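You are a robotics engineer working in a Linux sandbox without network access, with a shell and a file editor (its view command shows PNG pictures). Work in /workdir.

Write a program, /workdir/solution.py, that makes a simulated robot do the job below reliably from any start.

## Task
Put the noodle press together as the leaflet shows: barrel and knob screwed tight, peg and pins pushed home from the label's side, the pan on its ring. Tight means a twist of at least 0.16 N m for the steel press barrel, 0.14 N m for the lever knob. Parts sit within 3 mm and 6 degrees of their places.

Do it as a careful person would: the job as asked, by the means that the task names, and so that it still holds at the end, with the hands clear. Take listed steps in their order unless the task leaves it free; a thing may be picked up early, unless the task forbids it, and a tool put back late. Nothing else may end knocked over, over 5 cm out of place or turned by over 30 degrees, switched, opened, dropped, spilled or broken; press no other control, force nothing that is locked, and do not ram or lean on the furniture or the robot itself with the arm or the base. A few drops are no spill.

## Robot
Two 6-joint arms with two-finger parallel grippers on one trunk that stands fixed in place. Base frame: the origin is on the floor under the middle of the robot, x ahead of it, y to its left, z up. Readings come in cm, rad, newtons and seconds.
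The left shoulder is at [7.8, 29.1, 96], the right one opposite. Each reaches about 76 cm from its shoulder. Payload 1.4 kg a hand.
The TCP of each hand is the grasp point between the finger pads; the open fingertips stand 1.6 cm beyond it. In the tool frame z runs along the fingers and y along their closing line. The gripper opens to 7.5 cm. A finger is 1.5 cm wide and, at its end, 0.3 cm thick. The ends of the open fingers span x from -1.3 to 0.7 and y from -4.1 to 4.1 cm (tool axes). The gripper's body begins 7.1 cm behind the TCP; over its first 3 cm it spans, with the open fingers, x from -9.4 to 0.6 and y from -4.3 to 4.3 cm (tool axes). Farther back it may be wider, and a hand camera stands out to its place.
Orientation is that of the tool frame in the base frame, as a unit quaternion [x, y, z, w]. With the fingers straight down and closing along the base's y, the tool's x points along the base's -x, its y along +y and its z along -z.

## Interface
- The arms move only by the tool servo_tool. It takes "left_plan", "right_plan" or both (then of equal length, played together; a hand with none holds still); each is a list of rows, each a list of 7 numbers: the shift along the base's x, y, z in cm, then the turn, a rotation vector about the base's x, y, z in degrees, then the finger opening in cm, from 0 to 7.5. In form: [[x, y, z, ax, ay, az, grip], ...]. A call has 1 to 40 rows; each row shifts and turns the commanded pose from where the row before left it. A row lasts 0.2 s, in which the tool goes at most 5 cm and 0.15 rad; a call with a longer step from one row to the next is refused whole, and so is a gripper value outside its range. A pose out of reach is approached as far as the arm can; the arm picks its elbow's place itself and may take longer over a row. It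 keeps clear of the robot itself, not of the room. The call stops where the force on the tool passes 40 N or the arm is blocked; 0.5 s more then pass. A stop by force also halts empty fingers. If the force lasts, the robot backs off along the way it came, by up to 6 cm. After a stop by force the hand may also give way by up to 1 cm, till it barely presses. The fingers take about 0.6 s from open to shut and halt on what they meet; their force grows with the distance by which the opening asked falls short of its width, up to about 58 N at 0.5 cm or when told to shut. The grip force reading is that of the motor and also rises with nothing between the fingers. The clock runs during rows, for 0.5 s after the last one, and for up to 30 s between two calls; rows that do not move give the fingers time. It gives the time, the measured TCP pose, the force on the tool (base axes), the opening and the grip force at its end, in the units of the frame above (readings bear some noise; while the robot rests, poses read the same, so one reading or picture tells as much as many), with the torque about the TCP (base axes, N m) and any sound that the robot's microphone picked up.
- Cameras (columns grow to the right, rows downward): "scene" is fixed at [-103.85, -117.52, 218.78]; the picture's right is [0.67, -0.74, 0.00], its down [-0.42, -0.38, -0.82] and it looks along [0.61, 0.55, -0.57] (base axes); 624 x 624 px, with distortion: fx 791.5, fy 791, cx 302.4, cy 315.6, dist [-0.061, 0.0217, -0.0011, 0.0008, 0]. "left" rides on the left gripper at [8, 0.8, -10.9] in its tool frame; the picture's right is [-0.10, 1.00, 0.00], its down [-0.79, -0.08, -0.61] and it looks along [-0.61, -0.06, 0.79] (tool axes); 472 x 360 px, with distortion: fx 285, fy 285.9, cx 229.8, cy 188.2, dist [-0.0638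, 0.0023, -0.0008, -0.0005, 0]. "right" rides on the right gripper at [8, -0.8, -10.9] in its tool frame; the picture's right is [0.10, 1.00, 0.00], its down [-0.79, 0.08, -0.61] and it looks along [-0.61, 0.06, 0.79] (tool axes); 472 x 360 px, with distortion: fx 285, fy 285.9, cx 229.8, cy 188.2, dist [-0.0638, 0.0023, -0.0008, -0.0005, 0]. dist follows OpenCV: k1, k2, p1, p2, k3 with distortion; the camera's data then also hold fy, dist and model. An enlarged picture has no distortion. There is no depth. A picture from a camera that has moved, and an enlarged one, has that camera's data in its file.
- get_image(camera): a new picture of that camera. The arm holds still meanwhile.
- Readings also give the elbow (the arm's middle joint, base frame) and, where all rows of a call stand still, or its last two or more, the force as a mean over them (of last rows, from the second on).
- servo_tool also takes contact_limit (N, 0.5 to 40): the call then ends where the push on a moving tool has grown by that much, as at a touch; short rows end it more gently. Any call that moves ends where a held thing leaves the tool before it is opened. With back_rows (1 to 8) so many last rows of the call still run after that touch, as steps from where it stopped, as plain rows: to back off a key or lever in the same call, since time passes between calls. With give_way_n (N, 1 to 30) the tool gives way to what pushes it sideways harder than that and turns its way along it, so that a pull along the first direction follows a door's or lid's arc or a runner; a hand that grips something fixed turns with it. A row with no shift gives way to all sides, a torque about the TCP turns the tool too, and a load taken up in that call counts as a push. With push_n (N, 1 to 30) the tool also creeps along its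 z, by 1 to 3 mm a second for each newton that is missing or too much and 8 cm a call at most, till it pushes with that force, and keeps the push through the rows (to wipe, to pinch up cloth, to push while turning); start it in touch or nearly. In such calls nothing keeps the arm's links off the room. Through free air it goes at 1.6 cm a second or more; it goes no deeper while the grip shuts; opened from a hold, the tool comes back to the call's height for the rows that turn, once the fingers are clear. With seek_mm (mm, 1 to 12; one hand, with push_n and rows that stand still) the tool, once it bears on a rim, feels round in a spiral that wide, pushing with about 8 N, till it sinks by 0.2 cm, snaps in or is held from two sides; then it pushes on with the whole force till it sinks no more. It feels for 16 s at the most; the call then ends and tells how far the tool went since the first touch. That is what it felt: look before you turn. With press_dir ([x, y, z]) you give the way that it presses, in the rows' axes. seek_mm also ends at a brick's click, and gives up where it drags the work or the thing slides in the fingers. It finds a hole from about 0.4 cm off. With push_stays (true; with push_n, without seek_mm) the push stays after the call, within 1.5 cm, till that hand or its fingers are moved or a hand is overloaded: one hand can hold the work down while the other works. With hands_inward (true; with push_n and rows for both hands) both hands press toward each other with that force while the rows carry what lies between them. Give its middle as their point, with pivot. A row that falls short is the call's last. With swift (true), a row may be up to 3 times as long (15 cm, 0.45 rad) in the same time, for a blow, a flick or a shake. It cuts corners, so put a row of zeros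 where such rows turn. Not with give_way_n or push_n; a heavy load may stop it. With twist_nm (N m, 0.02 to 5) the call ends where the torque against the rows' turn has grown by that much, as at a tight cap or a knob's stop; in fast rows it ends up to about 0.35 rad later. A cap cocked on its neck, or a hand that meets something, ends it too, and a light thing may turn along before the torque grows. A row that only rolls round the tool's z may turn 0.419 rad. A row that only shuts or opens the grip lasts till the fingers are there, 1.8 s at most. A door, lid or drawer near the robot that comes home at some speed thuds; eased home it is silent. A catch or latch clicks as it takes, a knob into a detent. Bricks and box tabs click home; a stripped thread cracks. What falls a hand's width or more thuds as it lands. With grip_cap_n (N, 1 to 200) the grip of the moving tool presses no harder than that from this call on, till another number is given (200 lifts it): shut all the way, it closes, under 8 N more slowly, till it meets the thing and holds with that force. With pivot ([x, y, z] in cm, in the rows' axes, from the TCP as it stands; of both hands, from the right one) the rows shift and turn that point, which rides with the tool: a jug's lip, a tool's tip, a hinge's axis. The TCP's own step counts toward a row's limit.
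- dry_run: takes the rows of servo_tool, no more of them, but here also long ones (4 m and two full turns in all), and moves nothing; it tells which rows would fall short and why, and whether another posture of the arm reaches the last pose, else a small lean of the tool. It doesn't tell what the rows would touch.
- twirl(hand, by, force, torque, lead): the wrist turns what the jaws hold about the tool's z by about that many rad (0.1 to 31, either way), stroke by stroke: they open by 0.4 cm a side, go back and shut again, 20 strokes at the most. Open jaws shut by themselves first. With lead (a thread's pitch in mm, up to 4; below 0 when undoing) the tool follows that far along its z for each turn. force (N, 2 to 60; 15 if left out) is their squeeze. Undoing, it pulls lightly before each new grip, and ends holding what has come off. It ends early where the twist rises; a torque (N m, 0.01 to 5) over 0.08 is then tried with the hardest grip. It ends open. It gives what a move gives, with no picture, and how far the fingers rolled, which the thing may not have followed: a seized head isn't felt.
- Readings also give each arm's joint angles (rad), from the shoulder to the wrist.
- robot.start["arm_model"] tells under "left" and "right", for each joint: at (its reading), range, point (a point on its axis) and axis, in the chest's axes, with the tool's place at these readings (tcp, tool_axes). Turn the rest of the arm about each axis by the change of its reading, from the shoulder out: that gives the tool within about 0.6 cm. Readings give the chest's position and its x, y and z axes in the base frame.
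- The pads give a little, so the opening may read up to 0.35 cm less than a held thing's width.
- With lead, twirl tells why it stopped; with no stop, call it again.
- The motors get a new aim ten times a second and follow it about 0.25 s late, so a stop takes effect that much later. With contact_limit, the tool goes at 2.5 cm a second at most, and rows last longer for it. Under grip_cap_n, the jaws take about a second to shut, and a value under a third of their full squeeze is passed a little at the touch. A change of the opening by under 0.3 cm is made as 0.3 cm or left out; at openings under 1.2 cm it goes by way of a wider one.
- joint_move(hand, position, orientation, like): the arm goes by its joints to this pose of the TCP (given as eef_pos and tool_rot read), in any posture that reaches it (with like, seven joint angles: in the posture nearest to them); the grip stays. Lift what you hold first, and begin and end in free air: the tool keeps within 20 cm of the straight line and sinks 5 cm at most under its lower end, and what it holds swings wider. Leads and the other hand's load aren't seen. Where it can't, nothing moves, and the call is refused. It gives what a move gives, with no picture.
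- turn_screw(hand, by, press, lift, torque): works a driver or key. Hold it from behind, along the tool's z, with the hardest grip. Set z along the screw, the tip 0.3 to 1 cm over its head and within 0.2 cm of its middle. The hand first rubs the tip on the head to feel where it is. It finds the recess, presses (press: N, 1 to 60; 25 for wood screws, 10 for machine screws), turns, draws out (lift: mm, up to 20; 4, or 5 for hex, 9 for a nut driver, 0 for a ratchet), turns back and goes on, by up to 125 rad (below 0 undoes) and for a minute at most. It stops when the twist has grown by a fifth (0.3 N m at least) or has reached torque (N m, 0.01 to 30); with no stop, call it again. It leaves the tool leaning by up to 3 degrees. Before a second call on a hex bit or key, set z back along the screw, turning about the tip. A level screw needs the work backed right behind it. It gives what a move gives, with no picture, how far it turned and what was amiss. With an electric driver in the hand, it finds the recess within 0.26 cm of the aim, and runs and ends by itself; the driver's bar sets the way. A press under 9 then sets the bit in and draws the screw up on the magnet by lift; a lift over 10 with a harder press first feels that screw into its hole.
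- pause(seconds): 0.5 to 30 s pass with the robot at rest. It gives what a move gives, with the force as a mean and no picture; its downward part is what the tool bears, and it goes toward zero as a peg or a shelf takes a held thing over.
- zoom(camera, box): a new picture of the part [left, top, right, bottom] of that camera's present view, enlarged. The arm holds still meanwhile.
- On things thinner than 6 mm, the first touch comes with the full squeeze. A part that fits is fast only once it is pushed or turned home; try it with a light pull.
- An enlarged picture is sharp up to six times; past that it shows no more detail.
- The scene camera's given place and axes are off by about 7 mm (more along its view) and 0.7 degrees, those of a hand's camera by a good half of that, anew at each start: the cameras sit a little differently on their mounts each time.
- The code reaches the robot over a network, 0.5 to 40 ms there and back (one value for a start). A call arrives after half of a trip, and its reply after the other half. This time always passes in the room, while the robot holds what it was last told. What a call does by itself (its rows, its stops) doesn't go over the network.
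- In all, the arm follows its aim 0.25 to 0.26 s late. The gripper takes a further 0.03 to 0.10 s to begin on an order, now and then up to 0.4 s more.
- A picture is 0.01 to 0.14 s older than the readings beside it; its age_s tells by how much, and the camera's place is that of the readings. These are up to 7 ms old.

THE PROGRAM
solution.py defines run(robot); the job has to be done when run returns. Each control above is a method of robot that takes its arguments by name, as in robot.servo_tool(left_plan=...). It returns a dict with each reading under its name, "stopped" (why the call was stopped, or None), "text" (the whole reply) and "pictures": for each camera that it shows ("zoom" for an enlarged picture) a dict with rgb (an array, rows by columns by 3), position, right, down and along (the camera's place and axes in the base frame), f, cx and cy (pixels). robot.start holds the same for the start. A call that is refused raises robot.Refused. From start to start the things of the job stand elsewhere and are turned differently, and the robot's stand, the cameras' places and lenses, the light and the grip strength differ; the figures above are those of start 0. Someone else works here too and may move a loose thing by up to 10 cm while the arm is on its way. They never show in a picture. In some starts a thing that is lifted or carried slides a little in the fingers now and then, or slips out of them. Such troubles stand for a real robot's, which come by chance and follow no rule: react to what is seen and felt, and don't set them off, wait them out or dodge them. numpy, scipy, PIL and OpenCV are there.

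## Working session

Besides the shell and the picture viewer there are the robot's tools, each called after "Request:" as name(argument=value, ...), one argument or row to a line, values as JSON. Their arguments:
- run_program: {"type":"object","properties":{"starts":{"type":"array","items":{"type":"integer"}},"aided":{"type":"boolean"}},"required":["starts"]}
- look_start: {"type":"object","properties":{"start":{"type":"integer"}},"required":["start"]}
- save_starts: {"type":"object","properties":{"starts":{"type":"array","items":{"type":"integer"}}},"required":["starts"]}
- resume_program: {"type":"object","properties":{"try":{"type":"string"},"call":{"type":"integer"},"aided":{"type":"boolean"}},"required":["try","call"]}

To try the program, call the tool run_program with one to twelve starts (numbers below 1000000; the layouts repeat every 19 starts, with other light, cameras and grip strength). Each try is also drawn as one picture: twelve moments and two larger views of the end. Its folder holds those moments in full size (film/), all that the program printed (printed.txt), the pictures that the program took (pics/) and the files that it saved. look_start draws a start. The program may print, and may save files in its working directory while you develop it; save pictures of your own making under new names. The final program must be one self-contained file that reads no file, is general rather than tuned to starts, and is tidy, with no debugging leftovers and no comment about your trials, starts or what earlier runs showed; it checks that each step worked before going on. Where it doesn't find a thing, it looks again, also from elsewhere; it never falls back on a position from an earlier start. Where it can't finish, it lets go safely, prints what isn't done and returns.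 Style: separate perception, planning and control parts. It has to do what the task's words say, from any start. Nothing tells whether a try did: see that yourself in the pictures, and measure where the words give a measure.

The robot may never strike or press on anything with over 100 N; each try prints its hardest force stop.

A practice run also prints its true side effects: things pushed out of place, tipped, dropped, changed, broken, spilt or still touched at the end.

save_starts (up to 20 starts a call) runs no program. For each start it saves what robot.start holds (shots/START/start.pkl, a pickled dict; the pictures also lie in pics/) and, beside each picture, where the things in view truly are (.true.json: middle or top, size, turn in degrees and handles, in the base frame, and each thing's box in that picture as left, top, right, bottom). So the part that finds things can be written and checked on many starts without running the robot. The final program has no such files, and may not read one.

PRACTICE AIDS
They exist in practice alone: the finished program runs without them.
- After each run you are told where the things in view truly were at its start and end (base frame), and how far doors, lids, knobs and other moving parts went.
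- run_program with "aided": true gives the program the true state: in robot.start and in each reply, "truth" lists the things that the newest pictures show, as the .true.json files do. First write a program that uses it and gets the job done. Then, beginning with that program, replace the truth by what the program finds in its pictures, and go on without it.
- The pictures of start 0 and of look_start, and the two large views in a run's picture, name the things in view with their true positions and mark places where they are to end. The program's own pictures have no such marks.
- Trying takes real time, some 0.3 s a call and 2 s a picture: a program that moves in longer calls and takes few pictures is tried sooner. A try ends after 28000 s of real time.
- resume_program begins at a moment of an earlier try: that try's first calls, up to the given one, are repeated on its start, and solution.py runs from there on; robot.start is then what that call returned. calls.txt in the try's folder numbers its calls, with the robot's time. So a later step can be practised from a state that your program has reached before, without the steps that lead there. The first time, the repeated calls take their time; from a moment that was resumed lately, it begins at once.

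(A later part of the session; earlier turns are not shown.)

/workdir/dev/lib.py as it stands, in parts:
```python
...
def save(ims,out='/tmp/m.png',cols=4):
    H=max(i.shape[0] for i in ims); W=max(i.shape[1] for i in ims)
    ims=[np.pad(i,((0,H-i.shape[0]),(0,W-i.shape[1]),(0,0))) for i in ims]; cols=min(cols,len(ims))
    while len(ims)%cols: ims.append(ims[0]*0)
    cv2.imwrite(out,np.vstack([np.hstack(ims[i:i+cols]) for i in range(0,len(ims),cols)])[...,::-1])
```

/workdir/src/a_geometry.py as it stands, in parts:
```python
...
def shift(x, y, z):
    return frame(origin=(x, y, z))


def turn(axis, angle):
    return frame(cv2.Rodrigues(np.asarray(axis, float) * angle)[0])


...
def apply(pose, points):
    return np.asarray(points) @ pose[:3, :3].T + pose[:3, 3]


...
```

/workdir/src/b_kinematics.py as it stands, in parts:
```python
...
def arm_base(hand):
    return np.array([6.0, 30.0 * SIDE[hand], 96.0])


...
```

```bash
cd /workdir && cat src/a_geometry.py src/b_kinematics.py
```

```text
"""Assemble the noodle press with two soft arms.

Parts of this file: geometry and part models, kinematics, perception, planning, control, the job.
Lengths are in cm, angles in rad, poses are 4 x 4 matrices in the base frame.
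"""
import itertools

import cv2
import numpy as np
from scipy.spatial import ConvexHull
from scipy.spatial.transform import Rotation

# ======================================================================================
# Geometry
# ======================================================================================

BENCH = 74.0
X, Y, Z = np.eye(3)
DEG = np.pi / 180


def frame(rotation=None, origin=None):
    pose = np.eye(4)
    if rotation is not None:
        pose[:3, :3] = rotation
    if origin is not None:
        pose[:3, 3] = origin
    return pose


def shift(x, y, z):
    return frame(origin=(x, y, z))


def turn(axis, angle):
    return frame(cv2.Rodrigues(np.asarray(axis, float) * angle)[0])


def twist(v):
    """Pose from a shift and a rotation vector."""
    return frame(cv2.Rodrigues(np.array(v[3:], float))[0], v[:3])


def untwist(pose):
    return np.r_[pose[:3, 3], Rotation.from_matrix(pose[:3, :3]).as_rotvec()]


def inv(pose):
    return frame(pose[:3, :3].T, -pose[:3, :3].T @ pose[:3, 3])


def apply(pose, points):
    return np.asarray(points) @ pose[:3, :3].T + pose[:3, 3]


def on_bench(x, y, yaw):
    return shift(x, y, BENCH) @ turn(Z, yaw)


def yaw_of(pose):
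    return np.arctan2(pose[1, 0], pose[0, 0])


def wrap(angle, period=2 * np.pi):
    return (angle + period / 2) % period - period / 2


def blend(a, b, t):
    """The pose a share t of the way from a to b."""
    return a @ twist(t * untwist(inv(a) @ b))


def norm(v):
    return np.linalg.norm(v, axis=-1)


class Shape:
    """A thing as the edges that a camera can see and the convex solids that it fills."""

    STEP = 0.08

    def __init__(self):
        self.points, self.tangents = np.zeros((0, 3)), np.zeros((0, 3))
        self.cones, self.hulls, self.planes = [], [], []
        self.skin = np.zeros((0, 3))
        self.middle, self.radius = np.zeros(3), 0.0

    def _sample(self, a, b):
        length = norm(b - a)
        n = max(1, int(length / self.STEP) - 1)
        return a + np.outer((np.arange(n) + 1) / (n + 1), b - a), np.tile((b - a) / length, (n, 1))

    def _add(self, points, tangents):
        self.points = np.vstack([self.points, points])
        self.tangents = np.vstack([self.tangents, tangents])
        return self

    def line(self, *corners):
        for a, b in zip(corners, corners[1:]):
            self._add(*self._sample(np.array(a, float), np.array(b, float)))
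        return self

    def loop(self, corners):
        return self.line(*corners, corners[0])

    def ring(self, centre, radius, axis=2):
        a = np.linspace(0, 2 * np.pi, int(2 * np.pi * radius / self.STEP), endpoint=False)[:, None]
        u, v = np.eye(3)[(axis + 1) % 3], np.eye(3)[(axis + 2) % 3]
        return self._add(centre + radius * (np.cos(a) * u + np.sin(a) * v), np.cos(a) * v - np.sin(a) * u)

    def solid(self, corners):
        corners = np.array(corners, float)
        hull = ConvexHull(corners)
        self.hulls.append(corners[hull.vertices])
        self.planes.append(np.unique(np.round(hull.equations, 4), axis=0))
        skin = [self.skin, self.hulls[-1]]
        for a, b in corners[hull.simplices[:, :2]]:
            skin.append(np.linspace(a, b, 2 + int(norm(b - a) / 1.2)))
        skin = np.vstack(skin)
        self.skin = skin[np.sort(np.unique(np.floor(skin / 0.9 + 0.5), axis=0, return_index=True)[1])]
        every = np.vstack(self.hulls)
        self.middle = (every.min(0) + every.max(0)) / 2
        self.radius = norm(every - self.middle).max()
        return self

    def prism(self, outline, low, high, axis=2, solid=True, edges=True):
        a, b = (np.insert(np.array(outline, float), axis, h, 1) for h in (low, high))
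        if edges:
            self.loop(a).loop(b)
            for pair in zip(a, b):
                self.line(*pair)
        return self.solid(np.vstack([a, b])) if solid else self

    def box(self, x0, x1, y0, y1, z0, z1, **options):
        return self.prism(oblong(x0, x1, y0, y1), z0, z1, **options)

    def lathe(self, profile, rings, axis=2, at=(0, 0, 0)):
        """A round solid from (radius, height) pairs; rings names the pairs that show as edges."""
        at, e = np.array(at, float), np.eye(3)
        a = np.arange(12)[:, None] * np.pi / 6
        circle = np.cos(a) * e[(axis + 1) % 3] + np.sin(a) * e[(axis + 2) % 3]
        self.cones += [(at, e[axis], *p, *q) for p, q in zip(profile, profile[1:])]
        for i in rings:
            self.ring(at + e[axis] * profile[i][1], profile[i][0], axis)
        return self.solid(np.vstack([at + e[axis] * h + r * circle for r, h in profile]))

    def edges(self, eye):
        """Points and tangents of the sharp edges and of the outlines as seen from the eye."""
        found = [(self.points, self.tangents)]
        for at, axis, r0, h0, r1, h1 in self.cones:
            height = (eye - at) @ axis
            out = eye - at - height * axis
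            c = (r0 + (r1 - r0) / (h1 - h0) * (height - h0)) / max(norm(out), 1e-6)
            if abs(c) < 0.98:
                out = out / norm(out)
                side = np.sqrt(1 - c * c) * np.cross(axis, out)
                for u in (c * out + side, c * out - side):
                    found.append(self._sample(at + axis * h0 + r0 * u, at + axis * h1 + r1 * u))
        return np.vstack([f[0] for f in found]), np.vstack([f[1] for f in found])

    def hides(self, eye, points, grow):
        """Which points lie behind the solids (grown by a margin) as seen from the eye."""
        hidden = np.zeros(len(points), bool)
        for planes in self.planes:
            a = points @ planes[:, :3].T + planes[:, 3] - grow
            b = eye @ planes[:, :3].T + planes[:, 3] - grow
            t = a / np.where(a == b, 1e-9, a - b)
            enters, leaves = np.where(a > 0, t, 0).max(1), np.where(b > 0, t, 1).min(1)
            hidden |= ~((a > 0) & (b > 0)).any(1) & (enters < leaves)
        return hidden

    def distance(self, points):
        """Signed distance to the solids; off a corner it comes out somewhat short."""
        return np.min([(points @ p[:, :3].T + p[:, 3]).max(-1) for p in self.planes], axis=0)


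def oblong(x0, x1, y0, y1):
    return [(x0, y0), (x1, y0), (x1, y1), (x0, y1)]


def hexagon(across, x=0.0):
    a = np.arange(6) * np.pi / 3
    return across / np.sqrt(3) * np.c_[np.cos(a), np.sin(a)] + (x, 0)


def at_height(outline, z):
    return np.insert(np.array(outline, float), 2, z, 1)


# ======================================================================================
# Part models. Standing things have their origin under their middle; the peg and the pins
# lie along their y axis, tip ahead. The stand's post is at -x and its label at -y.
# ======================================================================================

def stand_shape():
    s = Shape().box(-15, 15, -7.5, 7.5, 0, 1.4).box(-14, 14, -4, 4, 7.15, 11.4)
    s.box(-11.5, -7.95, -0.9, 0.9, 11.4, 18.4).box(-11.5, -10.86, -0.9, 0.9, 18.4, 19.85)
    s.loop(at_height(hexagon(5.15, 4), 11.4))
    s.loop([(-5.45, -4, 7.7), (1.6, -4, 7.7), (1.6, -4, 10.55), (-5.45, -4, 10.55)])
    for side in (1, -1):
        s.prism([(-6.15, 1.4), (6.15, 1.4), (4.05, 7.15), (-4.05, 7.15)], side * 10.38, side * 12.9, axis=0)
        s.loop(at_height(oblong(-11.53, -7.47, side * 0.97, side * 2.63), 11.4))
        s.ring((-9.5, side * 4, 9.9), 0.43, axis=1)
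    return s


def upright_shape():
    s = Shape().box(-2, 2, -0.8, 0.8, 0.15, 15).box(-1.2, 1.2, -0.8, 0.8, 15, 16.85)
    for y, z in itertools.product((-0.8, 0.8), (1.5, 11.3)):
        s.ring((0, y, z), 0.43, axis=1)
    return s


def plunger_shape():
    s = Shape().lathe([(1.75, 0.1), (1.75, 7.5)], [0, 1])
    for side in (1, -1):
        s.box(-1.3, 1.3, side * 0.95, side * 1.75, 6.9, 10.1).ring((0, side * 1.75, 8.8), 0.43, axis=1)
    return s


def lever_shape():
    thick = [(10.5, 0), (-13.42, 0), (-14.05, 0.63), (-14.05, 1.97), (-13.42, 2.6), (2.75, 2.6), (10.5, 1.6)]
    s = Shape().prism(thick[1:] + [(14.05, 1.6), (14.05, 0)], -0.9, 0.9, axis=1, solid=False)
    s.prism(thick, -0.9, 0.9, axis=1, edges=False).box(10.5, 14.05, -0.9, 0.9, 0, 1.6, edges=False)
    s.lathe([(0.3, 1.6), (0.3, 2.55)], [1], at=(12.45, 0, 0))
    arc = np.linspace(-np.pi / 2, np.pi / 2, 6)
    for y in (-0.9, 0.9):
        s.ring((-12.75, y, 1.3), 0.43, axis=1)
        s.loop([(0.77 + k * (0.3 + 0.43 * np.cos(a)), y, 1.3 + k * 0.43 * np.sin(a)) for k in (1, -1) for a in arc])
    return s


def head_shape():
    s = Shape().box(-2.1, 2.1, -3.8, 3.8, 0, 1.8)
    for side, z in itertools.product((1, -1), (0, 1.8)):
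        s.loop(at_height(oblong(-1.35, 1.35, side * 0.85, side * 2.76), z))
    return s


def pin_shape(length, head):
    """Origin at the underside of the head."""
    tip = length - head
    s = Shape().lathe([(0.8, -head), (0.8, 0)], [0, 1], axis=1)
    return s.lathe([(0.4, 0), (0.4, tip - 0.55), (0.13, tip)], [2], axis=1)


def knob_shape():
    s = Shape().lathe([(0.9, 0), (0.9, 1.3)], [0])
    return s.lathe([(1.2, 1.4), (1.6, 1.77), (1.6, 3.0), (1.2, 3.35), (0.3, 3.5)], [1, 2])


def gripper_shape(width):
    """What the hand's own camera sees of the gripper, in the tool frame."""
    s = Shape().box(-9.4, 0.8, -5, 5, -8.5, -5.5, edges=False)
    levels = [(-0.9, 0.0, 0.35, 1.65), (-3.6, 0.0, 1.3, -1.0), (-9.4, 0.1, 3.2, -4.5), (-9.4, 0.1, 3.2, -6.6)]
    for side, part in itertools.product((1, -1), (levels[:2], levels[1:])):
        s.solid([(x, side * (width / 2 + y), z) for back, *ys, z in part for x in (back, 0.8) for y in ys])
    return s


SHAPES = {
    "stand": stand_shape(),
    "die": Shape().prism(hexagon(4.8), 0.1, 1.65).lathe([(2.06, 1.7), (2.06, 2.5)], [0, 1]).ring((0, 0, 2.5), 1.77),
    "barrel": (Shape().lathe([(2.52, 0), (2.52, 0.8)], [0, 1]).lathe([(2.29, 0.9), (2.29, 5)], [1])
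               .ring((0, 0, 5), 1.77)),
    "plunger": plunger_shape(),
    "upright": upright_shape(),
    "peg": pin_shape(10.2, 1.65),
    "lever": lever_shape(),
    "pin": pin_shape(7.4, 1.8),
    "head": head_shape(),
    "knob": knob_shape(),
    "pan": Shape().lathe([(4.3, 0), (4.9, 1.2), (5.2, 4)], [0, 2]).box(-0.7, 0.7, -12.2, -5.2, 2.6, 4),
    "rest": Shape().box(-7, 7, -2.2, 2.2, 0, 2),
    "block": Shape().box(-4, 4, -6, 6, 0, 2.6),
}


# ======================================================================================
# Kinematics
# ======================================================================================

HANDS = ("left", "right")
SIDE = {"left": 1.0, "right": -1.0}
JOINT_LOW = np.array([-2.583, -1.536, 0.035, -1.536, 0.035, -2.059])
JOINT_HIGH = np.array([3.019, 2.059, 3.054, 1.536, 3.107, 2.059])
SHOULDER, UPPER_ARM, FOREARM, ELBOW_OFFSET, WRIST_LINK = 2.0, 26.4, 24.5, 6.0, 7.4
TOOL_AHEAD, TOOL_ASIDE = 16.63, 4.4


def arm_base(hand):
    return np.array([6.0, 30.0 * SIDE[hand], 96.0])


def linkage(hand, q):
    """Tool poses and the points of the arm (shoulder, elbow, wrist hinge, wrist) for joint angles."""
    q, side = np.asarray(q, float), SIDE[hand]
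    swing = -side * q[..., 0]
    out = np.stack([np.cos(swing), np.sin(swing), 0 * swing], -1)
    across = np.stack([-np.sin(swing), np.cos(swing), 0 * swing], -1)
    pitch = np.cumsum(q[..., 1:4], -1)[..., None]
    ahead = out[..., None, :] * np.sin(pitch) + Z * np.cos(pitch)
    below = out[..., None, :] * np.cos(pitch) - Z * np.sin(pitch)
    shoulder = arm_base(hand) + SHOULDER * out
    elbow = shoulder + UPPER_ARM * ahead[..., 0, :]
    hinge = elbow + FOREARM * ahead[..., 1, :] - ELBOW_OFFSET * below[..., 1, :]
    wrist = hinge + WRIST_LINK * ahead[..., 2, :]
    sway, roll = q[..., 4:5], -side * q[..., 5:6]
    z = ahead[..., 2, :] * np.sin(sway) - side * across * np.cos(sway)
    x0 = below[..., 2, :]
    y0 = across * np.sin(sway) + side * ahead[..., 2, :] * np.cos(sway)
    x, y = x0 * np.cos(roll) + y0 * np.sin(roll), y0 * np.cos(roll) - x0 * np.sin(roll)
    tool = np.zeros(q.shape[:-1] + (4, 4))
    tool[..., :3, :] = np.stack([x, y, z, wrist + TOOL_AHEAD * z + TOOL_ASIDE * x], -1)
    tool[..., 3, 3] = 1
    return tool, dict(shoulder=shoulder, elbow=elbow, hinge=hinge, wrist=wrist,
                      across=across, sway_axis=x0, elbow_back=-below[..., 1, :])


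def forward(hand, q):
    return linkage(hand, q)[0]


def inverse(hand, tool):
    """Joint angles for tool poses; NaN where a pose is out of reach."""
    side = SIDE[hand]
    x, z, p = tool[..., :3, 0], tool[..., :3, 2], tool[..., :3, 3]
    wrist = p - TOOL_AHEAD * z - TOOL_ASIDE * x - arm_base(hand)
    swing = np.arctan2(wrist[..., 1], wrist[..., 0])
    c, s = np.cos(swing), np.sin(swing)
    pitch = (np.arctan2(z[..., 0] * c + z[..., 1] * s, z[..., 2]) + 0.5) % (2 * np.pi) - 0.5
    sway = np.arccos(np.clip(side * (z[..., 0] * s - z[..., 1] * c), -1, 1))
    out = np.hypot(wrist[..., 0], wrist[..., 1]) - SHOULDER - WRIST_LINK * np.sin(pitch)
    up = wrist[..., 2] - WRIST_LINK * np.cos(pitch)
    lower = np.hypot(FOREARM, ELBOW_OFFSET)
    k = (out ** 2 + up ** 2 - UPPER_ARM ** 2 - lower ** 2) / (2 * UPPER_ARM * lower)
    bend = np.arccos(np.where(np.abs(k) < 1, k, np.nan))
    lift = np.arctan2(out, up) - np.arctan2(lower * np.sin(bend), UPPER_ARM + lower * np.cos(bend))
    elbow = bend + np.arctan2(ELBOW_OFFSET, FOREARM)
    x0 = np.stack([np.cos(pitch) * c, np.cos(pitch) * s, -np.sin(pitch)], -1)
    roll = -side * np.arctan2((np.cross(x0, x) * z).sum(-1), (x0 * x).sum(-1))
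    return np.stack([-side * swing, lift, elbow, pitch - lift - elbow, sway, roll], -1)


def joint_room(q):
    """How far joint angles are from their ends, a stretched elbow and a folded wrist."""
    low, high = np.maximum(JOINT_LOW, [-9, -9, 0.5, -9, 0.3, -9]), np.minimum(JOINT_HIGH, [9, 9, 9, 9, 2.84, 9])
    return np.nan_to_num(np.minimum(q - low, high - q), nan=-1.0).min(-1)


def joint_sag(hand, q):
    """How far the links bend beyond the motors' readings under the arm's own weight."""
    tool, at = linkage(hand, q)
    weights = [(12.0, (at["shoulder"] + at["elbow"]) / 2), (10.0, (at["elbow"] + at["hinge"]) / 2),
               (9.0, at["wrist"]), (7.0, tool[..., :3, :] @ np.array([-4, 0, -9, 1.0]))]
    joints = [(at["shoulder"], at["across"], 0.04), (at["elbow"], at["across"], 0.08), (at["hinge"], at["across"], 0.4),
              (at["wrist"], -SIDE[hand] * at["sway_axis"], 0.6)]
    sag = np.zeros(np.shape(q))
    for j, (point, axis, give) in enumerate(joints):
        lever = sum(w * (c - point) for w, c in weights[j:]) / 100
        sag[..., j + 1] = give * DEG * (lever[..., 0] * axis[..., 1] - lever[..., 1] * axis[..., 0])
    return sag


FINGER_BALLS = np.array([(x, r, z, r) for z, r, xs in [
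    (1.42, 0.18, (-0.7, 0, 0.57)), (0.75, 0.27, (-1.35, -0.45, 0.48)), (0.0, 0.4, (-1.95, -0.8, 0.35)),
    (-1.0, 0.6, (-2.7, -1.3, 0.15)), (-2.2, 0.83, (-3.6, -1.9, -0.1)), (-3.5, 1.15, (-4.5, -2.5, -0.4)),
    (-5.2, 1.45, (-8.0, -5.5, -3.0, -0.7))] for x in xs])
HAND_BALLS = np.array(
    [(x, y, -7.0, 1.5) for x in (-8.0, -4.4, -0.8) for y in (-3.8, -1.3, 1.3, 3.8)]
    + [(-4.4, 0, z, 3.1) for z in (-10, -13.5, -17)] + [(-8.2, 0, -9.5, 2.0)]
    + [(x, 0, -11.6, 1.0) for x in (0.5, 3, 5.5)] + [(8.7, 0, -11.6, 2.2)])


def hand_balls(width):
    """Balls (x, y, z, radius) that cover the gripper and its camera, in the tool frame."""
    finger = FINGER_BALLS + (0, width / 2, 0, 0)
    return np.vstack([finger, finger * (1, -1, 1, 1), HAND_BALLS])


def arm_balls(hand, q, riding):
    """Centres and radii of balls that cover the arm, after those that ride on the tool."""
    tool, at = linkage(hand, q)
    crank = at["elbow"] + ELBOW_OFFSET * at["elbow_back"]
    links = [(at["wrist"] - d * at["sway_axis"], 3.7) for d in (5.5, 8.5)] + [(at["hinge"], 4.8)]
    links += [(crank + t * (at["hinge"] - crank), 3.9) for t in (0.8, 0.6, 0.4, 0.2)] + [(crank, 5.0), (at["elbow"], 5.5)]
    links += [(at["shoulder"] + t * (at["elbow"] - at["shoulder"]), 4.5) for t in (0.75, 0.5, 0.25, 0.0)]
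    carried = riding[:, :3] @ np.swapaxes(tool[..., :3, :3], -1, -2) + tool[..., None, :3, 3]
    return (np.concatenate([carried, np.stack([c for c, _ in links], -2)], -2),
            np.r_[riding[:, 3], [r for _, r in links]])
```

```bash
cd /workdir && cat src/c_vision.py; cat dev/lib.py; cat /tmp/c4.py
```

```text
# ======================================================================================
# Perception 1: fitting the models' edges to pictures
# ======================================================================================

class Unknown:
    """A vector that the pictures are to tell, with a normal prior around zero."""

    def __init__(self, spread):
        self.spread = np.array(spread, float)
        self.value = np.zeros(len(self.spread))


def spread6(shifts, turns):
    """Spreads of a pose from cm and degrees, each a number or one per axis."""
    return np.r_[np.broadcast_to(shifts, 3), np.broadcast_to(turns, 3) * DEG]


class Calibration:
    """What lies between an arm's readings and the true poses of its tool and camera."""

    PLAY = np.array([0.14, 0.06, 0.02, 0.03, 0.03, 0.05]) * DEG

    def __init__(self, hand):
        self.hand = hand
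        self.offsets = Unknown(np.array([1.2, 1.5, 1.5, 2.5, 2.5, 2.5]) * DEG)
        self.mount = Unknown(spread6(0.35, 0.3))

    def true_joints(self, read, strain=0.0):
        return read + self.offsets.value + joint_sag(self.hand, read) - self.PLAY * strain

    def read_joints(self, true, strain=0.0):
        return 2 * true - self.true_joints(true, strain)


class Stance:
    """An arm as it stands at one moment."""

    def __init__(self, calibration, read, strain, width):
        self.calibration, self.hand, self.width = calibration, calibration.hand, width
        self.bent = calibration.true_joints(read, strain) - calibration.offsets.value
        self.slack = Unknown(spread6(0.05, 0.1))
        self.unknowns = [calibration.offsets, self.slack]

    def joints(self):
        return self.bent + self.calibration.offsets.value

    def pose(self):
        return forward(self.hand, self.joints()) @ twist(self.slack.value)


class Body:
    """A thing of the job. It stands in the room or rides on a carrier: the stand or a hand."""

    def __init__(self, kind, pivot, spread, rest=None):
        self.kind, self.shape = kind, SHAPES[kind]
        self.put(pivot, spread, rest)

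    def put(self, pivot, spread, rest=None, carrier=None):
        """Believe it at carrier * pivot * rest, give or take the spread about the pivot."""
        self.carrier, self.pivot, self.error = carrier, pivot, Unknown(spread)
        self.rest = np.eye(4) if rest is None else rest

    def loosen(self, spread):
        self.put(self.pivot @ twist(self.error.value), spread, self.rest, self.carrier)

    def local(self):
        return self.pivot @ twist(self.error.value) @ self.rest

    def chain(self, picture=None):
        """The carriers, a hand taken as it stood when the picture was made."""
        if self.carrier is None:
            return []
        if isinstance(self.carrier, Body):
            return [self.carrier]
        return [picture.stances[self.carrier.hand] if picture else self.carrier.stance()]

    def pose(self, picture=None):
        chain = self.chain(picture)
        return chain[0].pose() @ self.local() if chain else self.local()

    @property
    def unknowns(self):
        return [self.error]

    def middle(self):
        return apply(self.pose(), self.shape.middle)


class Picture:
    """A pinhole picture, with the arms' stances at its moment."""

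    def __init__(self, data, camera, stances, mount, tool_read=None):
        self.camera, self.stances, self.mount = camera, stances, mount
        self.focal = np.array([data["f"], data.get("fy") or data["f"]], float)
        self.centre = np.array([data["cx"], data["cy"]], float) + PIXEL_SHIFT
        self.rgb = np.ascontiguousarray(data["rgb"][..., :3])
        if data.get("dist") is not None:
            self.rgb = cv2.undistort(self.rgb, self.intrinsics(), np.array(data["dist"], float))
        self.size = np.array(self.rgb.shape[1::-1])
        u, _, v = np.linalg.svd(np.array([data["right"], data["down"], data["along"]], float).T)
        self.given = frame(u @ v, data["position"])
        self.stance = stances.get(camera)
        self.unknowns = [mount]
        if self.stance:
            self.given = inv(tool_read) @ self.given
            self.unknowns += self.stance.unknowns
            self.gripper = gripper_shape(self.stance.width)
        self._tones = None

    def intrinsics(self):
        return np.array([[self.focal[0], 0, self.centre[0]], [0, self.focal[1], self.centre[1]], [0, 0, 1]])

    def pose(self):
        mounted = self.given @ twist(self.mount.value)
        return self.stance.pose() @ mounted if self.stance else mounted

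    def view_of(self, body):
        return inv(self.pose()) @ body.pose(self)

    def project(self, points):
        return points[..., :2] / np.maximum(points[..., 2:], 1e-3) * self.focal + self.centre

    def tones(self):
        """Brightness and two colour differences; colour counts more, as shadows leave it alone."""
        if self._tones is None:
            mix = np.array([[0.33, 0.34, 0.33], [1.1, -1.1, 0], [-0.35, -0.35, 0.7]], np.float32)
            self._tones = cv2.GaussianBlur(cv2.transform(self.rgb.astype(np.float32), mix), (0, 0), 0.8)
        return self._tones

    def contrast(self, pixels, normals, reach):
        """Along each normal, from -reach to reach: where the edges are and how strong, 0 to 1."""
        steps = np.arange(-reach - 2, reach + 3)
        line = pixels[:, None] + steps[:, None] * normals[:, None]
        profile = 0
        for aside in (-2, 0, 2):
            at = (line + aside * normals[:, None, ::-1] * (-1, 1)).astype(np.float32)
            profile = profile + cv2.remap(self.tones(), at, None, cv2.INTER_LINEAR, borderMode=cv2.BORDER_REPLICATE) / 3
        slope = norm(profile[:, 2:] - profile[:, :-2]) / 2
        before, here, after = slope[:, :-2], slope[:, 1:-1], slope[:, 2:]
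        peak = (here > before) & (here >= after)
        places = steps[2:-2] + np.where(peak, 0.5 * (before - after) / np.minimum(before - 2 * here + after, -1e-6), 0)
        strength = np.maximum(here / (profile[:, 2:-2, 0] + 50) - 0.008, 0) * peak
        return places, strength / (strength + 0.025)

    def blocked(self, points, bodies):
        """Which points (camera frame) the robot or the given bodies hide."""
        hidden = np.zeros(len(points), bool)
        pose = self.pose()
        rays = points / norm(points)[:, None]
        solids = [(b.shape, inv(pose) @ b.pose(self)) for b in bodies]
        if self.stance:
            solids.append((self.gripper, inv(pose) @ self.stance.pose()))
        for shape, view in solids:
            middle = apply(view, shape.middle)
            near = ~hidden & (middle @ middle - (rays @ middle) ** 2 < (shape.radius + 0.2) ** 2)
            if near.any():
                back = inv(view)
                hidden[near] = shape.hides(back[:3, 3], apply(back, points[near]), 0.06)
        for hand, stance in self.stances.items():
            if hand != self.camera:
                centres, radii = arm_balls(hand, stance.joints(), hand_balls(stance.width))
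                centres = apply(inv(pose), centres)
                along = np.clip(rays @ centres.T, 0, norm(points)[:, None])
                gaps = (centres ** 2).sum(1) - 2 * along * (rays @ centres.T) + along ** 2
                hidden |= (gaps < (1.15 * radii + 0.1) ** 2).any(1)
        return hidden


PIXEL_SHIFT = 0.0


def outline(picture, shape, view, others, most=350):
    """Evenly spread edge points of a shape that are in view: model points and image normals."""
    eye = inv(view)[:3, 3]
    points, tangents = shape.edges(eye)
    seen = apply(view, points)
    pixels = picture.project(seen)
    along = picture.project(seen + Shape.STEP * tangents @ view[:3, :3].T) - pixels
    share = norm(along) / 3 * ((seen[:, 2] > 2) & (pixels > 5).all(1) & (pixels < picture.size - 6).all(1))
    share *= min(1.0, 2 * most / max(np.minimum(share, 1).sum(), 1))
    keep = np.flatnonzero(np.arange(len(points)) * 0.6180339887 % 1 < share)
    keep = keep[~shape.hides(eye, points[keep], -0.03)]
    keep = keep[~picture.blocked(seen[keep], others)]
    return points[keep], along[keep][:, ::-1] * (1, -1) / norm(along[keep])[:, None]


def edge_gradients(picture, view, points, normals):
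    """Places of points along their normals, and how a twist of the body changes them."""
    seen = apply(view, points)
    pull = normals * picture.focal / seen[:, 2:]
    pull = np.c_[pull, -(pull * seen[:, :2]).sum(1) / seen[:, 2]] @ view[:3, :3]
    return (picture.project(seen) * normals).sum(1), np.c_[pull, np.cross(points, pull)]


def search_edges(strength, effect):
    """Cross-entropy search for the standard-normal error that lays most points on edges."""
    _, sizes, axes = np.linalg.svd(effect, full_matrices=False)
    sizes = sizes / np.sqrt(len(effect))
    axes = axes[sizes > 0.6]
    if not len(axes):
        return np.zeros(effect.shape[1])
    effect = (effect @ axes.T).astype(np.float32)
    reach, rows = strength.shape[1] // 2, np.arange(len(effect))[:, None]
    random = np.random.default_rng(0)
    tries, scale = random.normal(size=(3000, len(axes))) * 1.3, np.full(len(axes), 0.6)
    for blur in np.geomspace(max(sizes[0] / 6, 1.0), 0.8, 5):
        field = np.zeros_like(strength, np.float32)
        for k in range(-int(2.5 * blur), int(2.5 * blur) + 1):
            np.maximum(field, np.roll(strength, k, 1) * np.exp(-0.5 * (k / blur) ** 2), out=field)
        field[:, [0, -1]] = field.mean()
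        places = np.clip((effect @ tries.T.astype(np.float32) + reach + 0.5).astype(int), 0, 2 * reach)
        score = field[rows, places].mean(0) - 0.004 * (tries ** 2).sum(1)
        best = tries[np.argsort(-score)[:25]]
        scale = np.minimum(0.75 * scale, 1.5 * blur / sizes[:len(axes)])
        tries = np.vstack([best, np.repeat(best, 36, 0) + random.normal(size=(900, len(axes))) * scale])
    return best[0] @ axes


class Match:
    """The edges of one body in one picture, found within a covariance of its expected view."""

    def __init__(self, picture, body, covariance, others):
        self.picture, self.body = picture, body
        self.quality, self.count = 0.0, 0
        expected = picture.view_of(body)
        root = np.linalg.cholesky(covariance + np.diag(spread6(0.02, 0.1) ** 2))
        error = np.zeros(6)
        for stage, width in enumerate((None, 2.5, 1.2)):
            view = expected @ twist(root @ error)
            if stage < 2:
                points, normals = outline(picture, body.shape, view, others, 150 if stage == 0 else 350)
            if len(points) < 12:
                return
            places, effect = edge_gradients(picture, view, points, normals)
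            effect = effect @ root
            reach = int(np.clip(3 * norm(effect).mean() + 4, 6, 110)) if stage == 0 else 7
            offsets, strength = picture.contrast(picture.project(apply(view, points)), normals, reach)
            if stage == 0:
                error = search_edges(strength, effect)
                continue
            step, rows = np.zeros(6), np.arange(len(points))
            for tolerance in (width, 0.75 * width, 0.6 * width):
                fit = strength * np.exp(-0.5 * ((offsets - (effect @ step)[:, None]) / tolerance) ** 2)
                pick = fit.argmax(1)
                weights, found = fit[rows, pick], offsets[rows, pick]
                step = np.linalg.solve(effect.T @ (effect * weights[:, None]) + np.eye(6),
                                       effect.T @ (weights * found) - error)
            error = error + step
        self.view, self.count = expected @ twist(root @ error), len(points)
        self.points, self.normals, self.places = points, normals, places + found
        self.weights = strength[rows, pick] * (np.abs(found - effect @ step) < 2.5)
        self.quality = self.agreement(self.view)

    def agreement(self, view=None):
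        """The share of the edges in view that the picture bears out, 0 to 1."""
        view = self.picture.view_of(self.body) if view is None else view
        misses = self.places - edge_gradients(self.picture, view, self.points, self.normals)[0]
        return float((self.weights * np.exp(-0.5 * (misses / 1.3) ** 2)).mean())


class Adjustment:
    """Least squares over some unknowns, from any number of matches."""

    def __init__(self, unknowns):
        self.unknowns = list(dict.fromkeys(unknowns))
        ends = np.cumsum([len(u.value) for u in self.unknowns])
        self.starts = {u: end - len(u.value) for u, end in zip(self.unknowns, ends)}
        self.prior = np.concatenate([u.spread for u in self.unknowns]) ** -2.0
        self.covariance = np.diag(1 / self.prior)

    def effect(self, picture, body):
        """The body's view, the columns that bear on it, and their effect as twists of the body."""
        view = picture.view_of(body)
        back, columns, twists = inv(view), [], []
        involved = picture.unknowns + body.unknowns + [u for c in body.chain(picture) for u in c.unknowns]
        for unknown in dict.fromkeys(involved):
            for i in range(len(unknown.value) if unknown in self.starts else 0):
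                unknown.value[i] += 1e-5
                d = (back @ picture.view_of(body)) * 1e5
                unknown.value[i] -= 1e-5
                columns.append(self.starts[unknown] + i)
                twists.append([d[0, 3], d[1, 3], d[2, 3], d[2, 1], d[0, 2], d[1, 0]])
        return view, np.array(columns, int), np.array(twists).reshape(-1, 6).T

    def match(self, picture, body, bodies, inflate=1.0):
        _, columns, effect = self.effect(picture, body)
        covariance = effect @ self.covariance[np.ix_(columns, columns)] @ effect.T
        return Match(picture, body, covariance * inflate ** 2, [b for b in bodies if b is not body])

    def solve(self, matches, tolerances=(20, 6, 2.5, 1.2, 1.0), rounds=2):
        for _ in range(rounds):
            terms = []
            for m in matches:
                view, columns, effect = self.effect(m.picture, m.body)
                places, gradients = edge_gradients(m.picture, view, m.points, m.normals)
                terms.append((columns, gradients @ effect, m.places - places, m.weights * min(1.0, 100 / m.count)))
            values = np.concatenate([u.value for u in self.unknowns])
            step = np.zeros(len(values))
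            for tolerance in tolerances:
                information, pull = np.diag(self.prior), -self.prior * values
                for columns, gradients, misses, weights in terms:
                    weights = weights / (1 + ((misses - gradients @ step[columns]) / tolerance) ** 2) ** 1.5
                    information[np.ix_(columns, columns)] += gradients.T @ (gradients * weights[:, None])
                    pull[columns] += gradients.T @ (weights * misses)
                step = np.linalg.solve(information, pull)
            for unknown, start in self.starts.items():
                unknown.value += step[start:start + len(unknown.value)]
            tolerances = tolerances[-3:]
        self.covariance = np.linalg.inv(information)


def fit(pictures, targets, bodies, also=(), rounds=2):
    """Fit the targets' poses to the pictures; gives each target's (quality, number of edge points)."""
    slack = [s.slack for p in pictures for s in p.stances.values()]
    adjustment = Adjustment([b.error for b in targets] + slack + list(also))
    for inflate in (1.0, 3.0, 3.0)[:rounds]:
        matches = [adjustment.match(p, b, bodies, inflate) for p in pictures for b in targets]
        matches = [m for m in matches if m.count]
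        adjustment.solve([m for m in matches if m.quality > 0.2])
    result = {}
    for body in targets:
        own = [m for m in matches if m.body is body]
        count = sum(m.count for m in own)
        result[body] = (sum(m.agreement() * m.count for m in own) / max(count, 1), count)
    return result
"""load the src parts as one namespace for offline work"""
import glob,pickle,os,time
for _f in sorted(glob.glob('/workdir/src/*.py')): exec(compile(open(_f).read(),_f,'exec'))
np.set_printoptions(precision=3, suppress=True, linewidth=170)
def reading(r,h): return frame(Rotation.from_quat(r[h+'_tool_rot']).as_matrix(), r[h+'_eef_pos'])
def draw(pic,bodies,im=None,col=(0,255,255),k=1,others=None):
    im=cv2.resize(pic.rgb,None,fx=k,fy=k,interpolation=cv2.INTER_CUBIC) if im is None else im
    for b in bodies:
        v=pic.view_of(b); P,n=outline(pic,b.shape,v,[o for o in (others or bodies) if o is not b],600)
        for u in pic.project(apply(v,P)): cv2.circle(im,tuple(np.round(((u+.5)*k-.5)*16).astype(int)),8,col,-1,cv2.LINE_AA,4)
    return im
def save(ims,out='/tmp/m.png',cols=4):
    H=max(i.shape[0] for i in ims); W=max(i.shape[1] for i in ims)
    ims=[np.pad(i,((0,H-i.shape[0]),(0,W-i.shape[1]),(0,0))) for i in ims]; cols=min(cols,len(ims))
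    while len(ims)%cols: ims.append(ims[0]*0)
    cv2.imwrite(out,np.vstack([np.hstack(ims[i:i+cols]) for i in range(0,len(ims),cols)])[...,::-1])
exec(open('/workdir/dev/lib.py').read())
import sys; sys.path.insert(0,'dev'); import kin
q=np.array([.3,.4,1.5,.7,1.2,.8])
for h in HANDS: print(np.abs(forward(h,q)-kin.fk(h,q)).max(), np.abs(inverse(h,forward(h,q))-q).max(), joint_sag(h,q)/DEG)
B=np.array([.006,.019,.017,.015,.016,.013]); OUT={}
for s in (17,2,12):
    st,out=pickle.load(open(f'runs/010_start{s}/cal.pkl','rb'))
    stand=Body('stand',on_bench(st['centre'][0]+1,st['centre'][1]-1,st['yaw']*DEG+.05),spread6((1.5,1.5,.01),(.01,.01,4)))
    cal={h:Calibration(h) for h in HANDS}; pics=[]
    for h,cmd,r,p in out:
        T=reading(r,h); q=inverse(h,T); sn=Stance(cal[h],q,np.clip((inverse(h,cmd)-q)/B*2,-1,1),7.5)
        pics.append(Picture(p,h,{h:sn},cal[h].mount,T))
    use=pics[0:30:3]+pics[30::3]; t=time.time()
    A=Adjustment([stand.error]+[u for p in use for u in p.unknowns]); M=[]
    for p in use:
        m=A.match(p,stand,[],1.5)
        if m.quality>.3: M.append(m); A.solve(M,rounds=1)
        print(round(m.quality,2),end=' ')
    M=[A.match(p,stand,[],3) for p in use]; A.solve(M); print('t',round(time.time()-t,1))
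    print(np.array([m.agreement() for m in M]).round(2)); sd=np.sqrt(np.diag(A.covariance))
    print('stand',stand.pose()[:2,3],yaw_of(stand.pose())/DEG,st['centre'],st['yaw'])
    for h in HANDS:
        print(h,cal[h].offsets.value/DEG,cal[h].mount.value[:3],cal[h].mount.value[3:]/DEG,'sd',sd[A.starts[cal[h].mount]:][:3])
    # held-out pictures: how far off is the stand as seen
    E=[]
    for p in pics:
        if p in use: continue
        m=Match(p,stand,np.diag(spread6(.3,.5)**2),[]); E.append(apply(inv(p.view_of(stand))@m.view,[0,0,11])-[0,0,11])
    print('held out rms',np.sqrt((np.array(E)**2).mean(0)),'max',np.abs(E).max(0))
    A=Adjustment([stand.error]+[u for p in pics for u in p.unknowns]); A.covariance*=1e-3; M=[A.match(p,stand,[],3) for p in pics]; A.solve(M)
    for h in HANDS: print(h,cal[h].offsets.value/DEG,cal[h].mount.value[:3],cal[h].mount.value[3:]/DEG)
    OUT[s]=([(p.camera,p.rgb,p.focal,p.centre,p.given@twist(p.mount.value),p.view_of(stand)) for p in pics])
pickle.dump(OUT,open('/tmp/calout.pkl','wb'))
```

View /workdir/start0/pics/000_scene.png

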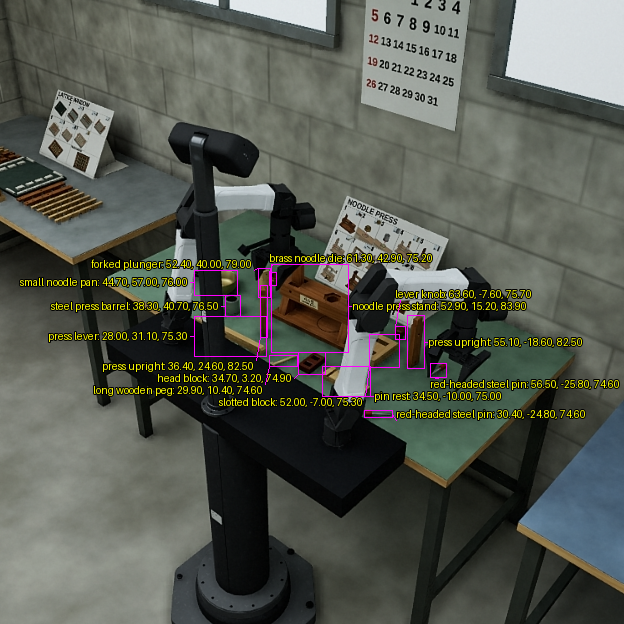

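```bash
cd /workdir && cat dev/base2.py dev/kin.py; cat solution.py | tail -50; python3 - <<'E'
import pickle,json,glob
for s in range(19):
    t=json.load(open(sorted(glob.glob(f'shots/{s}/pics/*scene*.true.json'))[0]))
    if s==0: print(json.dumps(t)[:2500])
E
```

```text
import pickle, json, cv2
np.set_printoptions(precision=2, suppress=True, linewidth=160)
DOWN=np.diag([-1.,1,-1])
def inv(T): return frame(T[:3,:3].T, -T[:3,:3].T@T[:3,3])
LOG=[]
class Arm:
    def __init__(s,robot,h):
        s.robot=robot; s.h=h; s.r=robot.start; s.cmd=reading(s.r,h); s.g=7.5
    def send(s,poses,rest=1,**kw):
        rows=[]
        for T in poses:
            d=T[:3,3]-s.cmd[:3,3]; w=Rotation.from_matrix(T[:3,:3]@s.cmd[:3,:3].T).as_rotvec()
            n=int(max(1,np.ceil(np.linalg.norm(d)/4.5),np.ceil(np.linalg.norm(w)/.14)))
            rows+=[[*map(float,d/n),*map(float,np.degrees(w)/n),s.g]]*n; s.cmd=T
        rows+=[[0,0,0,0,0,0,s.g]]*rest
        for i in range(0,len(rows),40): s.r=s.robot.servo_tool(**{s.h+'_plan':rows[i:i+40]},**kw)
        if s.r['stopped'] or 'reach' in s.r['text']: print(s.r['stopped'],[l for l in s.r['text'].split('\n') if 'reach' in l])
        LOG.append((s.h,s.cmd,{k:v for k,v in s.r.items() if k not in('pictures','text')}))
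        return s.r
    def jgo(s,q,rest=1,dq=.09):
        q0=ik(s.h,s.cmd)[0]; n=int(np.ceil(np.abs(q-q0).max()/dq))+1
        return s.send([fk(s.h,q0+(q-q0)*t) for t in np.linspace(0,1,n)[1:]],rest)
CAM={'left':frame(np.array([[-.0995,.995,0],[-.789,-.079,-.609],[-.606,-.061,.793]]).T,[8,.8,-10.9]),'right':frame(np.array([[.0995,.995,0],[-.789,.079,-.609],[-.606,.061,.793]]).T,[8,-.8,-10.9])}
import numpy as np
from scipy.spatial.transform import Rotation
Q_LO = np.array([-2.583, -1.536, 0.035, -1.536, 0.035, -2.059])
Q_HI = np.array([3.019, 2.059, 3.054, 1.536, 3.107, 2.059])
SIDE = {'left': 1.0, 'right': -1.0}
def rot(axis, a):
    return Rotation.from_rotvec(np.asarray(axis, float) * a).as_matrix()
def frame(R=None, p=None):
    T = np.eye(4)
    if R is not None: T[:3, :3] = R
    if p is not None: T[:3, 3] = p
    return T
def fk_all(hand, q):
    s = SIDE[hand]
    P = np.array([[6, 30*s, 96], [8, 30*s, 96], [8, 30*s, 122.4], [2, 30*s, 146.9], [2, 30*s, 154.3], [2, 30*s, 154.3]], float)
    A = np.array([[0, 0, -s], [0, 1, 0], [0, 1, 0], [0, 1, 0], [-s, 0, 0], [0, 1, 0]], float)
    T = np.eye(4); pts=[]; axs=[]
    for p, a, v in zip(P, A, q):
        pts.append(T[:3,:3]@p+T[:3,3]); axs.append(T[:3,:3]@a)
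        R = rot(a, v); T = T @ frame(R, p - R @ p)
    T = T @ frame(np.array([[1, 0, 0], [0, 0, -s], [0, s, 0]]), [6.4, s*13.37, 154.3])
    return T, np.array(pts), np.array(axs)
def fk(hand,q): return fk_all(hand,q)[0]
def ik(hand, T):
    s = SIDE[hand]
    x, z, p = T[..., :3, 0], T[..., :3, 2], T[..., :3, 3]
    w = p - 16.63*z - 4.4*x - [6, 30*s, 96]
    az = np.arctan2(w[..., 1], w[..., 0]); c, n = np.cos(az), np.sin(az)
    zr, zn = z[..., 0]*c + z[..., 1]*n, -z[..., 0]*n + z[..., 1]*c
    pitch = np.arctan2(zr, z[..., 2]); pitch = np.where(pitch < -0.5, pitch + 2*np.pi, pitch)
    q4 = np.arccos(np.clip(-s*zn, -1, 1))
    r = np.hypot(w[..., 0], w[..., 1]) - 2 - 7.4*np.sin(pitch); h = w[..., 2] - 7.4*np.cos(pitch)
    a, b = 26.4, np.hypot(6, 24.5)
    k = (r*r + h*h - a*a - b*b)/(2*a*b)
    bend = np.arccos(np.clip(k, -1, 1))
    q1 = np.arctan2(r, h) - np.arctan2(b*np.sin(bend), a + b*np.cos(bend))
    q2 = bend + np.arctan2(6, 24.5)
    x0 = np.stack([np.cos(pitch)*c, np.cos(pitch)*n, -np.sin(pitch)], -1)
    q5 = -s*np.arctan2((np.cross(x0, x)*z).sum(-1), (x0*x).sum(-1))
    q = np.stack([-s*az, q1, q2, pitch - q1 - q2, q4, q5], -1)
    m = np.minimum(q - Q_LO, Q_HI - q).min(-1)
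    return q, np.where(np.abs(k) < 1, np.minimum(m, bend - 0.2), -1.0)
def joints(r,h): return np.delete(np.array(r[h+'_joint angles']),2)
def reading(r,h): return frame(Rotation.from_quat(r[h+'_tool_rot']).as_matrix(), r[h+'_eef_pos'])
    k = (r*r + h*h - a*a - b*b)/(2*a*b)
    bend = np.arccos(np.clip(k, -1, 1))
    q1 = np.arctan2(r, h) - np.arctan2(b*np.sin(bend), a + b*np.cos(bend))
    q2 = bend + np.arctan2(6, 24.5)
    x0 = np.stack([np.cos(pitch)*c, np.cos(pitch)*n, -np.sin(pitch)], -1)
    q5 = -s*np.arctan2((np.cross(x0, x)*z).sum(-1), (x0*x).sum(-1))
    q = np.stack([-s*az, q1, q2, pitch - q1 - q2, q4, q5], -1)
    m = np.minimum(q - Q_LO, Q_HI - q).min(-1)
    return q, np.where(np.abs(k) < 1, np.minimum(m, bend - 0.2), -1.0)
def joints(r,h): return np.delete(np.array(r[h+'_joint angles']),2)
def reading(r,h): return frame(Rotation.from_quat(r[h+'_tool_rot']).as_matrix(), r[h+'_eef_pos'])
import pickle, json, cv2
np.set_printoptions(precision=2, suppress=True, linewidth=160)
DOWN=np.diag([-1.,1,-1])
def inv(T): return frame(T[:3,:3].T, -T[:3,:3].T@T[:3,3])
LOG=[]
class Arm:
    def __init__(s,robot,h):
        s.robot=robot; s.h=h; s.r=robot.start; s.cmd=reading(s.r,h); s.g=7.5
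    def send(s,poses,rest=1,**kw):
        rows=[]
        for T in poses:
            d=T[:3,3]-s.cmd[:3,3]; w=Rotation.from_matrix(T[:3,:3]@s.cmd[:3,:3].T).as_rotvec()
            n=int(max(1,np.ceil(np.linalg.norm(d)/4.5),np.ceil(np.linalg.norm(w)/.14)))
            rows+=[[*map(float,d/n),*map(float,np.degrees(w)/n),s.g]]*n; s.cmd=T
        rows+=[[0,0,0,0,0,0,s.g]]*rest
        for i in range(0,len(rows),40): s.r=s.robot.servo_tool(**{s.h+'_plan':rows[i:i+40]},**kw)
        if s.r['stopped'] or 'reach' in s.r['text']: print(s.r['stopped'],[l for l in s.r['text'].split('\n') if 'reach' in l])
        LOG.append((s.h,s.cmd,{k:v for k,v in s.r.items() if k not in('pictures','text')}))
        return s.r
    def jgo(s,q,rest=1,dq=.09):
        q0=ik(s.h,s.cmd)[0]; n=int(np.ceil(np.abs(q-q0).max()/dq))+1
        return s.send([fk(s.h,q0+(q-q0)*t) for t in np.linspace(0,1,n)[1:]],rest)
CAM={'left':frame(np.array([[-.0995,.995,0],[-.789,-.079,-.609],[-.606,-.061,.793]]).T,[8,.8,-10.9]),'right':frame(np.array([[.0995,.995,0],[-.789,.079,-.609],[-.606,.061,.793]]).T,[8,-.8,-10.9])}
def run(robot):
    out=[]; rng=np.random.default_rng(0)
    st=[t for t in robot.start['truth'] if 'stand' in t['name']][0]; C=np.array(st['centre'])-[0,0,2]
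    A={h:Arm(robot,h) for h in SIDE}; park=np.array([-1.3,.1,1.65,1.39,1.57,0])
    for h in SIDE: A[h].jgo(park)
    for h in SIDE:
        a=A[h]; n=0
        while n<30:
            q=rng.uniform([-1,-.5,1.0,-.5,.7,-2],[1.4,1.0,2.3,1.5,2.4,2]); T=fk(h,q); c=T@CAM[h]; d=inv(c)[:3]@np.r_[C,1]
            if not(T[2,3]>97 and c[2,3]>99 and T[2,2]<-.45 and 18<d[2]<40 and abs(d[0]/d[2])<.3 and -.45<d[1]/d[2]<-.15 and 22<T[0,3]<58): continue
            q0=ik(h,a.cmd)[0]; P=[fk(h,q0+(q-q0)*t) for t in np.linspace(0,1,10)]
            if min(min(p[2,3],(p@CAM[h])[2,3]-1) for p in P)<96.5 or max(p[0,3] for p in P)>62: continue
            a.jgo(q,rest=2); r=robot.get_image(camera=h); n+=1
            out.append((h,a.cmd,{k:v for k,v in a.r.items() if k!='pictures'},r['pictures'][h]))
        a.jgo(np.array([ik(h,a.cmd)[0][0],.1,1.65,1.39,1.57,0])); a.jgo(park)
    pickle.dump((st,out),open('cal.pkl','wb'))
{"time_s": 0.0, "things": [{"name": "noodle press stand", "centre": [52.9, 15.2, 83.9], "size": [30.0, 15.0, 19.9], "yaw": -87.0, "tilt": 0, "foot_top_z": [74.0, 93.9], "box": [271, 264, 348, 352]}, {"name": "brass noodle die", "centre": [61.3, 42.9, 75.2], "size": [5.6, 4.8, 2.5], "yaw": -36.0, "tilt": 0, "foot_top_z": [74.0, 76.5], "box": [269, 272, 276, 285]}, {"name": "forked plunger", "centre": [52.4, 40.0, 79.0], "size": [3.5, 3.5, 10.1], "yaw": 163.0, "tilt": 0, "foot_top_z": [74.0, 84.1], "box": [258, 268, 270, 297]}, {"name": "press upright", "centre": [55.1, -18.6, 82.5], "size": [4.0, 1.6, 17.0], "yaw": 0.0, "tilt": 0, "foot_top_z": [74.0, 91.0], "box": [407, 315, 424, 368]}, {"name": "press upright", "centre": [36.4, 24.6, 82.5], "size": [4.0, 1.6, 17.0], "yaw": -130.0, "tilt": 0, "foot_top_z": [74.0, 91.0], "box": [260, 285, 267, 337]}, {"name": "head block", "centre":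 [34.7, 3.2, 74.9], "size": [4.2, 7.6, 1.8], "yaw": -87.0, "tilt": 0, "foot_top_z": [74.0, 75.8], "box": [298, 352, 325, 374]}, {"name": "press lever", "centre": [28.0, 31.1, 75.3], "size": [28.1, 1.8, 2.6], "yaw": 93.0, "tilt": 0, "foot_top_z": [74.0, 76.6], "box": [194, 316, 266, 356]}, {"name": "long wooden peg", "centre": [29.9, 10.4, 74.6], "size": [1.6, 10.2, 1.6], "yaw": -104.0, "tilt": 3, "foot_top_z": [73.6, 75.7], "box": [269, 355, 297, 366]}, {"name": "red-headed steel pin", "centre": [30.4, -24.8, 74.6], "size": [1.6, 7.4, 1.6], "yaw": -137.0, "tilt": 4, "foot_top_z": [73.6, 75.7], "box": [364, 410, 392, 417]}, {"name": "red-headed steel pin", "centre": [56.5, -25.8, 74.6], "size": [1.6, 7.4, 1.6], "yaw": 82.0, "tilt": 4, "foot_top_z": [73.6, 75.7], "box": [430, 363, 446, 377]}, {"name": "small noodle pan", "centre": [44.7, 57.0, 76.0], "size": [10.4, 17.4, 4.0], "yaw": -162.0, "tilt": 0, "foot_top_z": [74.0, 78.0], "box": [194, 270, 237, 295]}, {"name": "steel press barrel", "centre": [38.3, 40.7, 76.5], "size": [5.1, 5.1, 5.0], "yaw": 119.0, "tilt": 0, "foot_top_z": [74.0, 79.0], "box": [225, 295, 240, 316]}, {"name": "lever knob", "centre": [63.6, -7.6, 75.7], "size": [3.2, 3.2, 3.5], "yaw": -87.0, "tilt": 0, "foot_top_z": [74.0, 77.5], "box": [395, 326, 405, 339]}, {"name": "pin rest", "centre": [34.5, -10.0, 75.0], "size": [14.0, 4.4, 2.0], "yaw": -90.0, "tilt": 0, "foot_top_z": [74.0, 76.0], "box": [322, 366, 370, 396]}, {"name": "slotted block", "centre": [52.0, -7.0, 75.3], "size": [8.0, 12.0, 2.6], "yaw": -90.0, "tilt": 0, "foot_top_z": [74.0, 76.6], "box": [
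```

```bash
cd /workdir && cat > dev/truth.py <<'E'
"""truth helpers (dev only): poses of the things in my model frames"""
import json,glob,pickle
KIND={'noodle press stand':'stand','brass noodle die':'die','forked plunger':'plunger','press upright':'upright','head block':'head','press lever':'lever','long wooden peg':'peg','red-headed steel pin':'pin','small noodle pan':'pan','steel press barrel':'barrel','lever knob':'knob','pin rest':'rest','slotted block':'block'}
def true_things(s):
    seen={}
    for f in sorted(glob.glob(f'/workdir/shots/{s}/pics/*.true.json')):
        for t in json.load(open(f))['things']: seen[(t['name'],tuple(t.get('centre',t.get('top',[0]))))]=t
    return list(seen.values())
def true_pose(t):
    k=KIND[t['name']]; c=np.array(t['centre'],float); R=turn(Z,t['yaw']*DEG)
    if k in('pin','peg'):
        mid=apply(np.eye(4),SHAPES[k].middle); return shift(*c)@R@turn(X,-t['tilt']*DEG)@shift(*-mid)
    if k=='pan': return shift(*c)@R@shift(0,3.5,-2)
    return shift(*c)@R@shift(0,0,-t['size'][2]/2)
def layout(s): return [(KIND[t['name']],true_pose(t)) for t in true_things(s) if t['name'] in KIND]
E
cat > /tmp/lay.py <<'E'
exec(open('/workdir/dev/lib.py').read()); exec(open('/workdir/dev/truth.py').read())
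ims=[]
COL=dict(stand=(150,80,30),die=(220,190,0),plunger=(255,120,0),upright=(255,0,255),head=(90,40,20),lever=(0,0,255),peg=(0,150,150),pin=(255,0,0),pan=(150,150,0),barrel=(100,100,100),knob=(0,0,0),rest=(200,200,150),block=(200,200,150))
for s in range(19):
    k=3.2; im=np.full((230,400,3),255,np.uint8)
    px=lambda p:np.c_[(80-p[:,1])*k,(84-p[:,0])*k]
    L=layout(s)
    for kind,T in L:
        for h in SHAPES[kind].hulls:
            u=cv2.convexHull((px(apply(T,h))*16).astype(np.int32)); cv2.polylines(im,[u],True,COL[kind],1,cv2.LINE_AA,4)
        if kind=='stand': cv2.circle(im,tuple(px(apply(T,[[-2,-6,0]]))[0].astype(int)),4,(0,200,0),-1)
    for t in true_things(s):
        if t['name'] not in KIND: print(s,t['name'],t.get('centre'),t.get('size'),t.get('yaw'))
    for h in HANDS: cv2.circle(im,tuple(px(arm_base(h)[None])[0].astype(int)),int(48*k),(220,220,220),1)
    cv2.putText(im,f'{s} n={len(L)}',(2,14),0,.5,(0,0,0),1); cv2.rectangle(im,(0,0),(399,229),(0,0,0),1); ims.append(im)
save(ims,'/tmp/m.png',4)
E
python3 /tmp/lay.py | head -40
```

```text
(no output)
```

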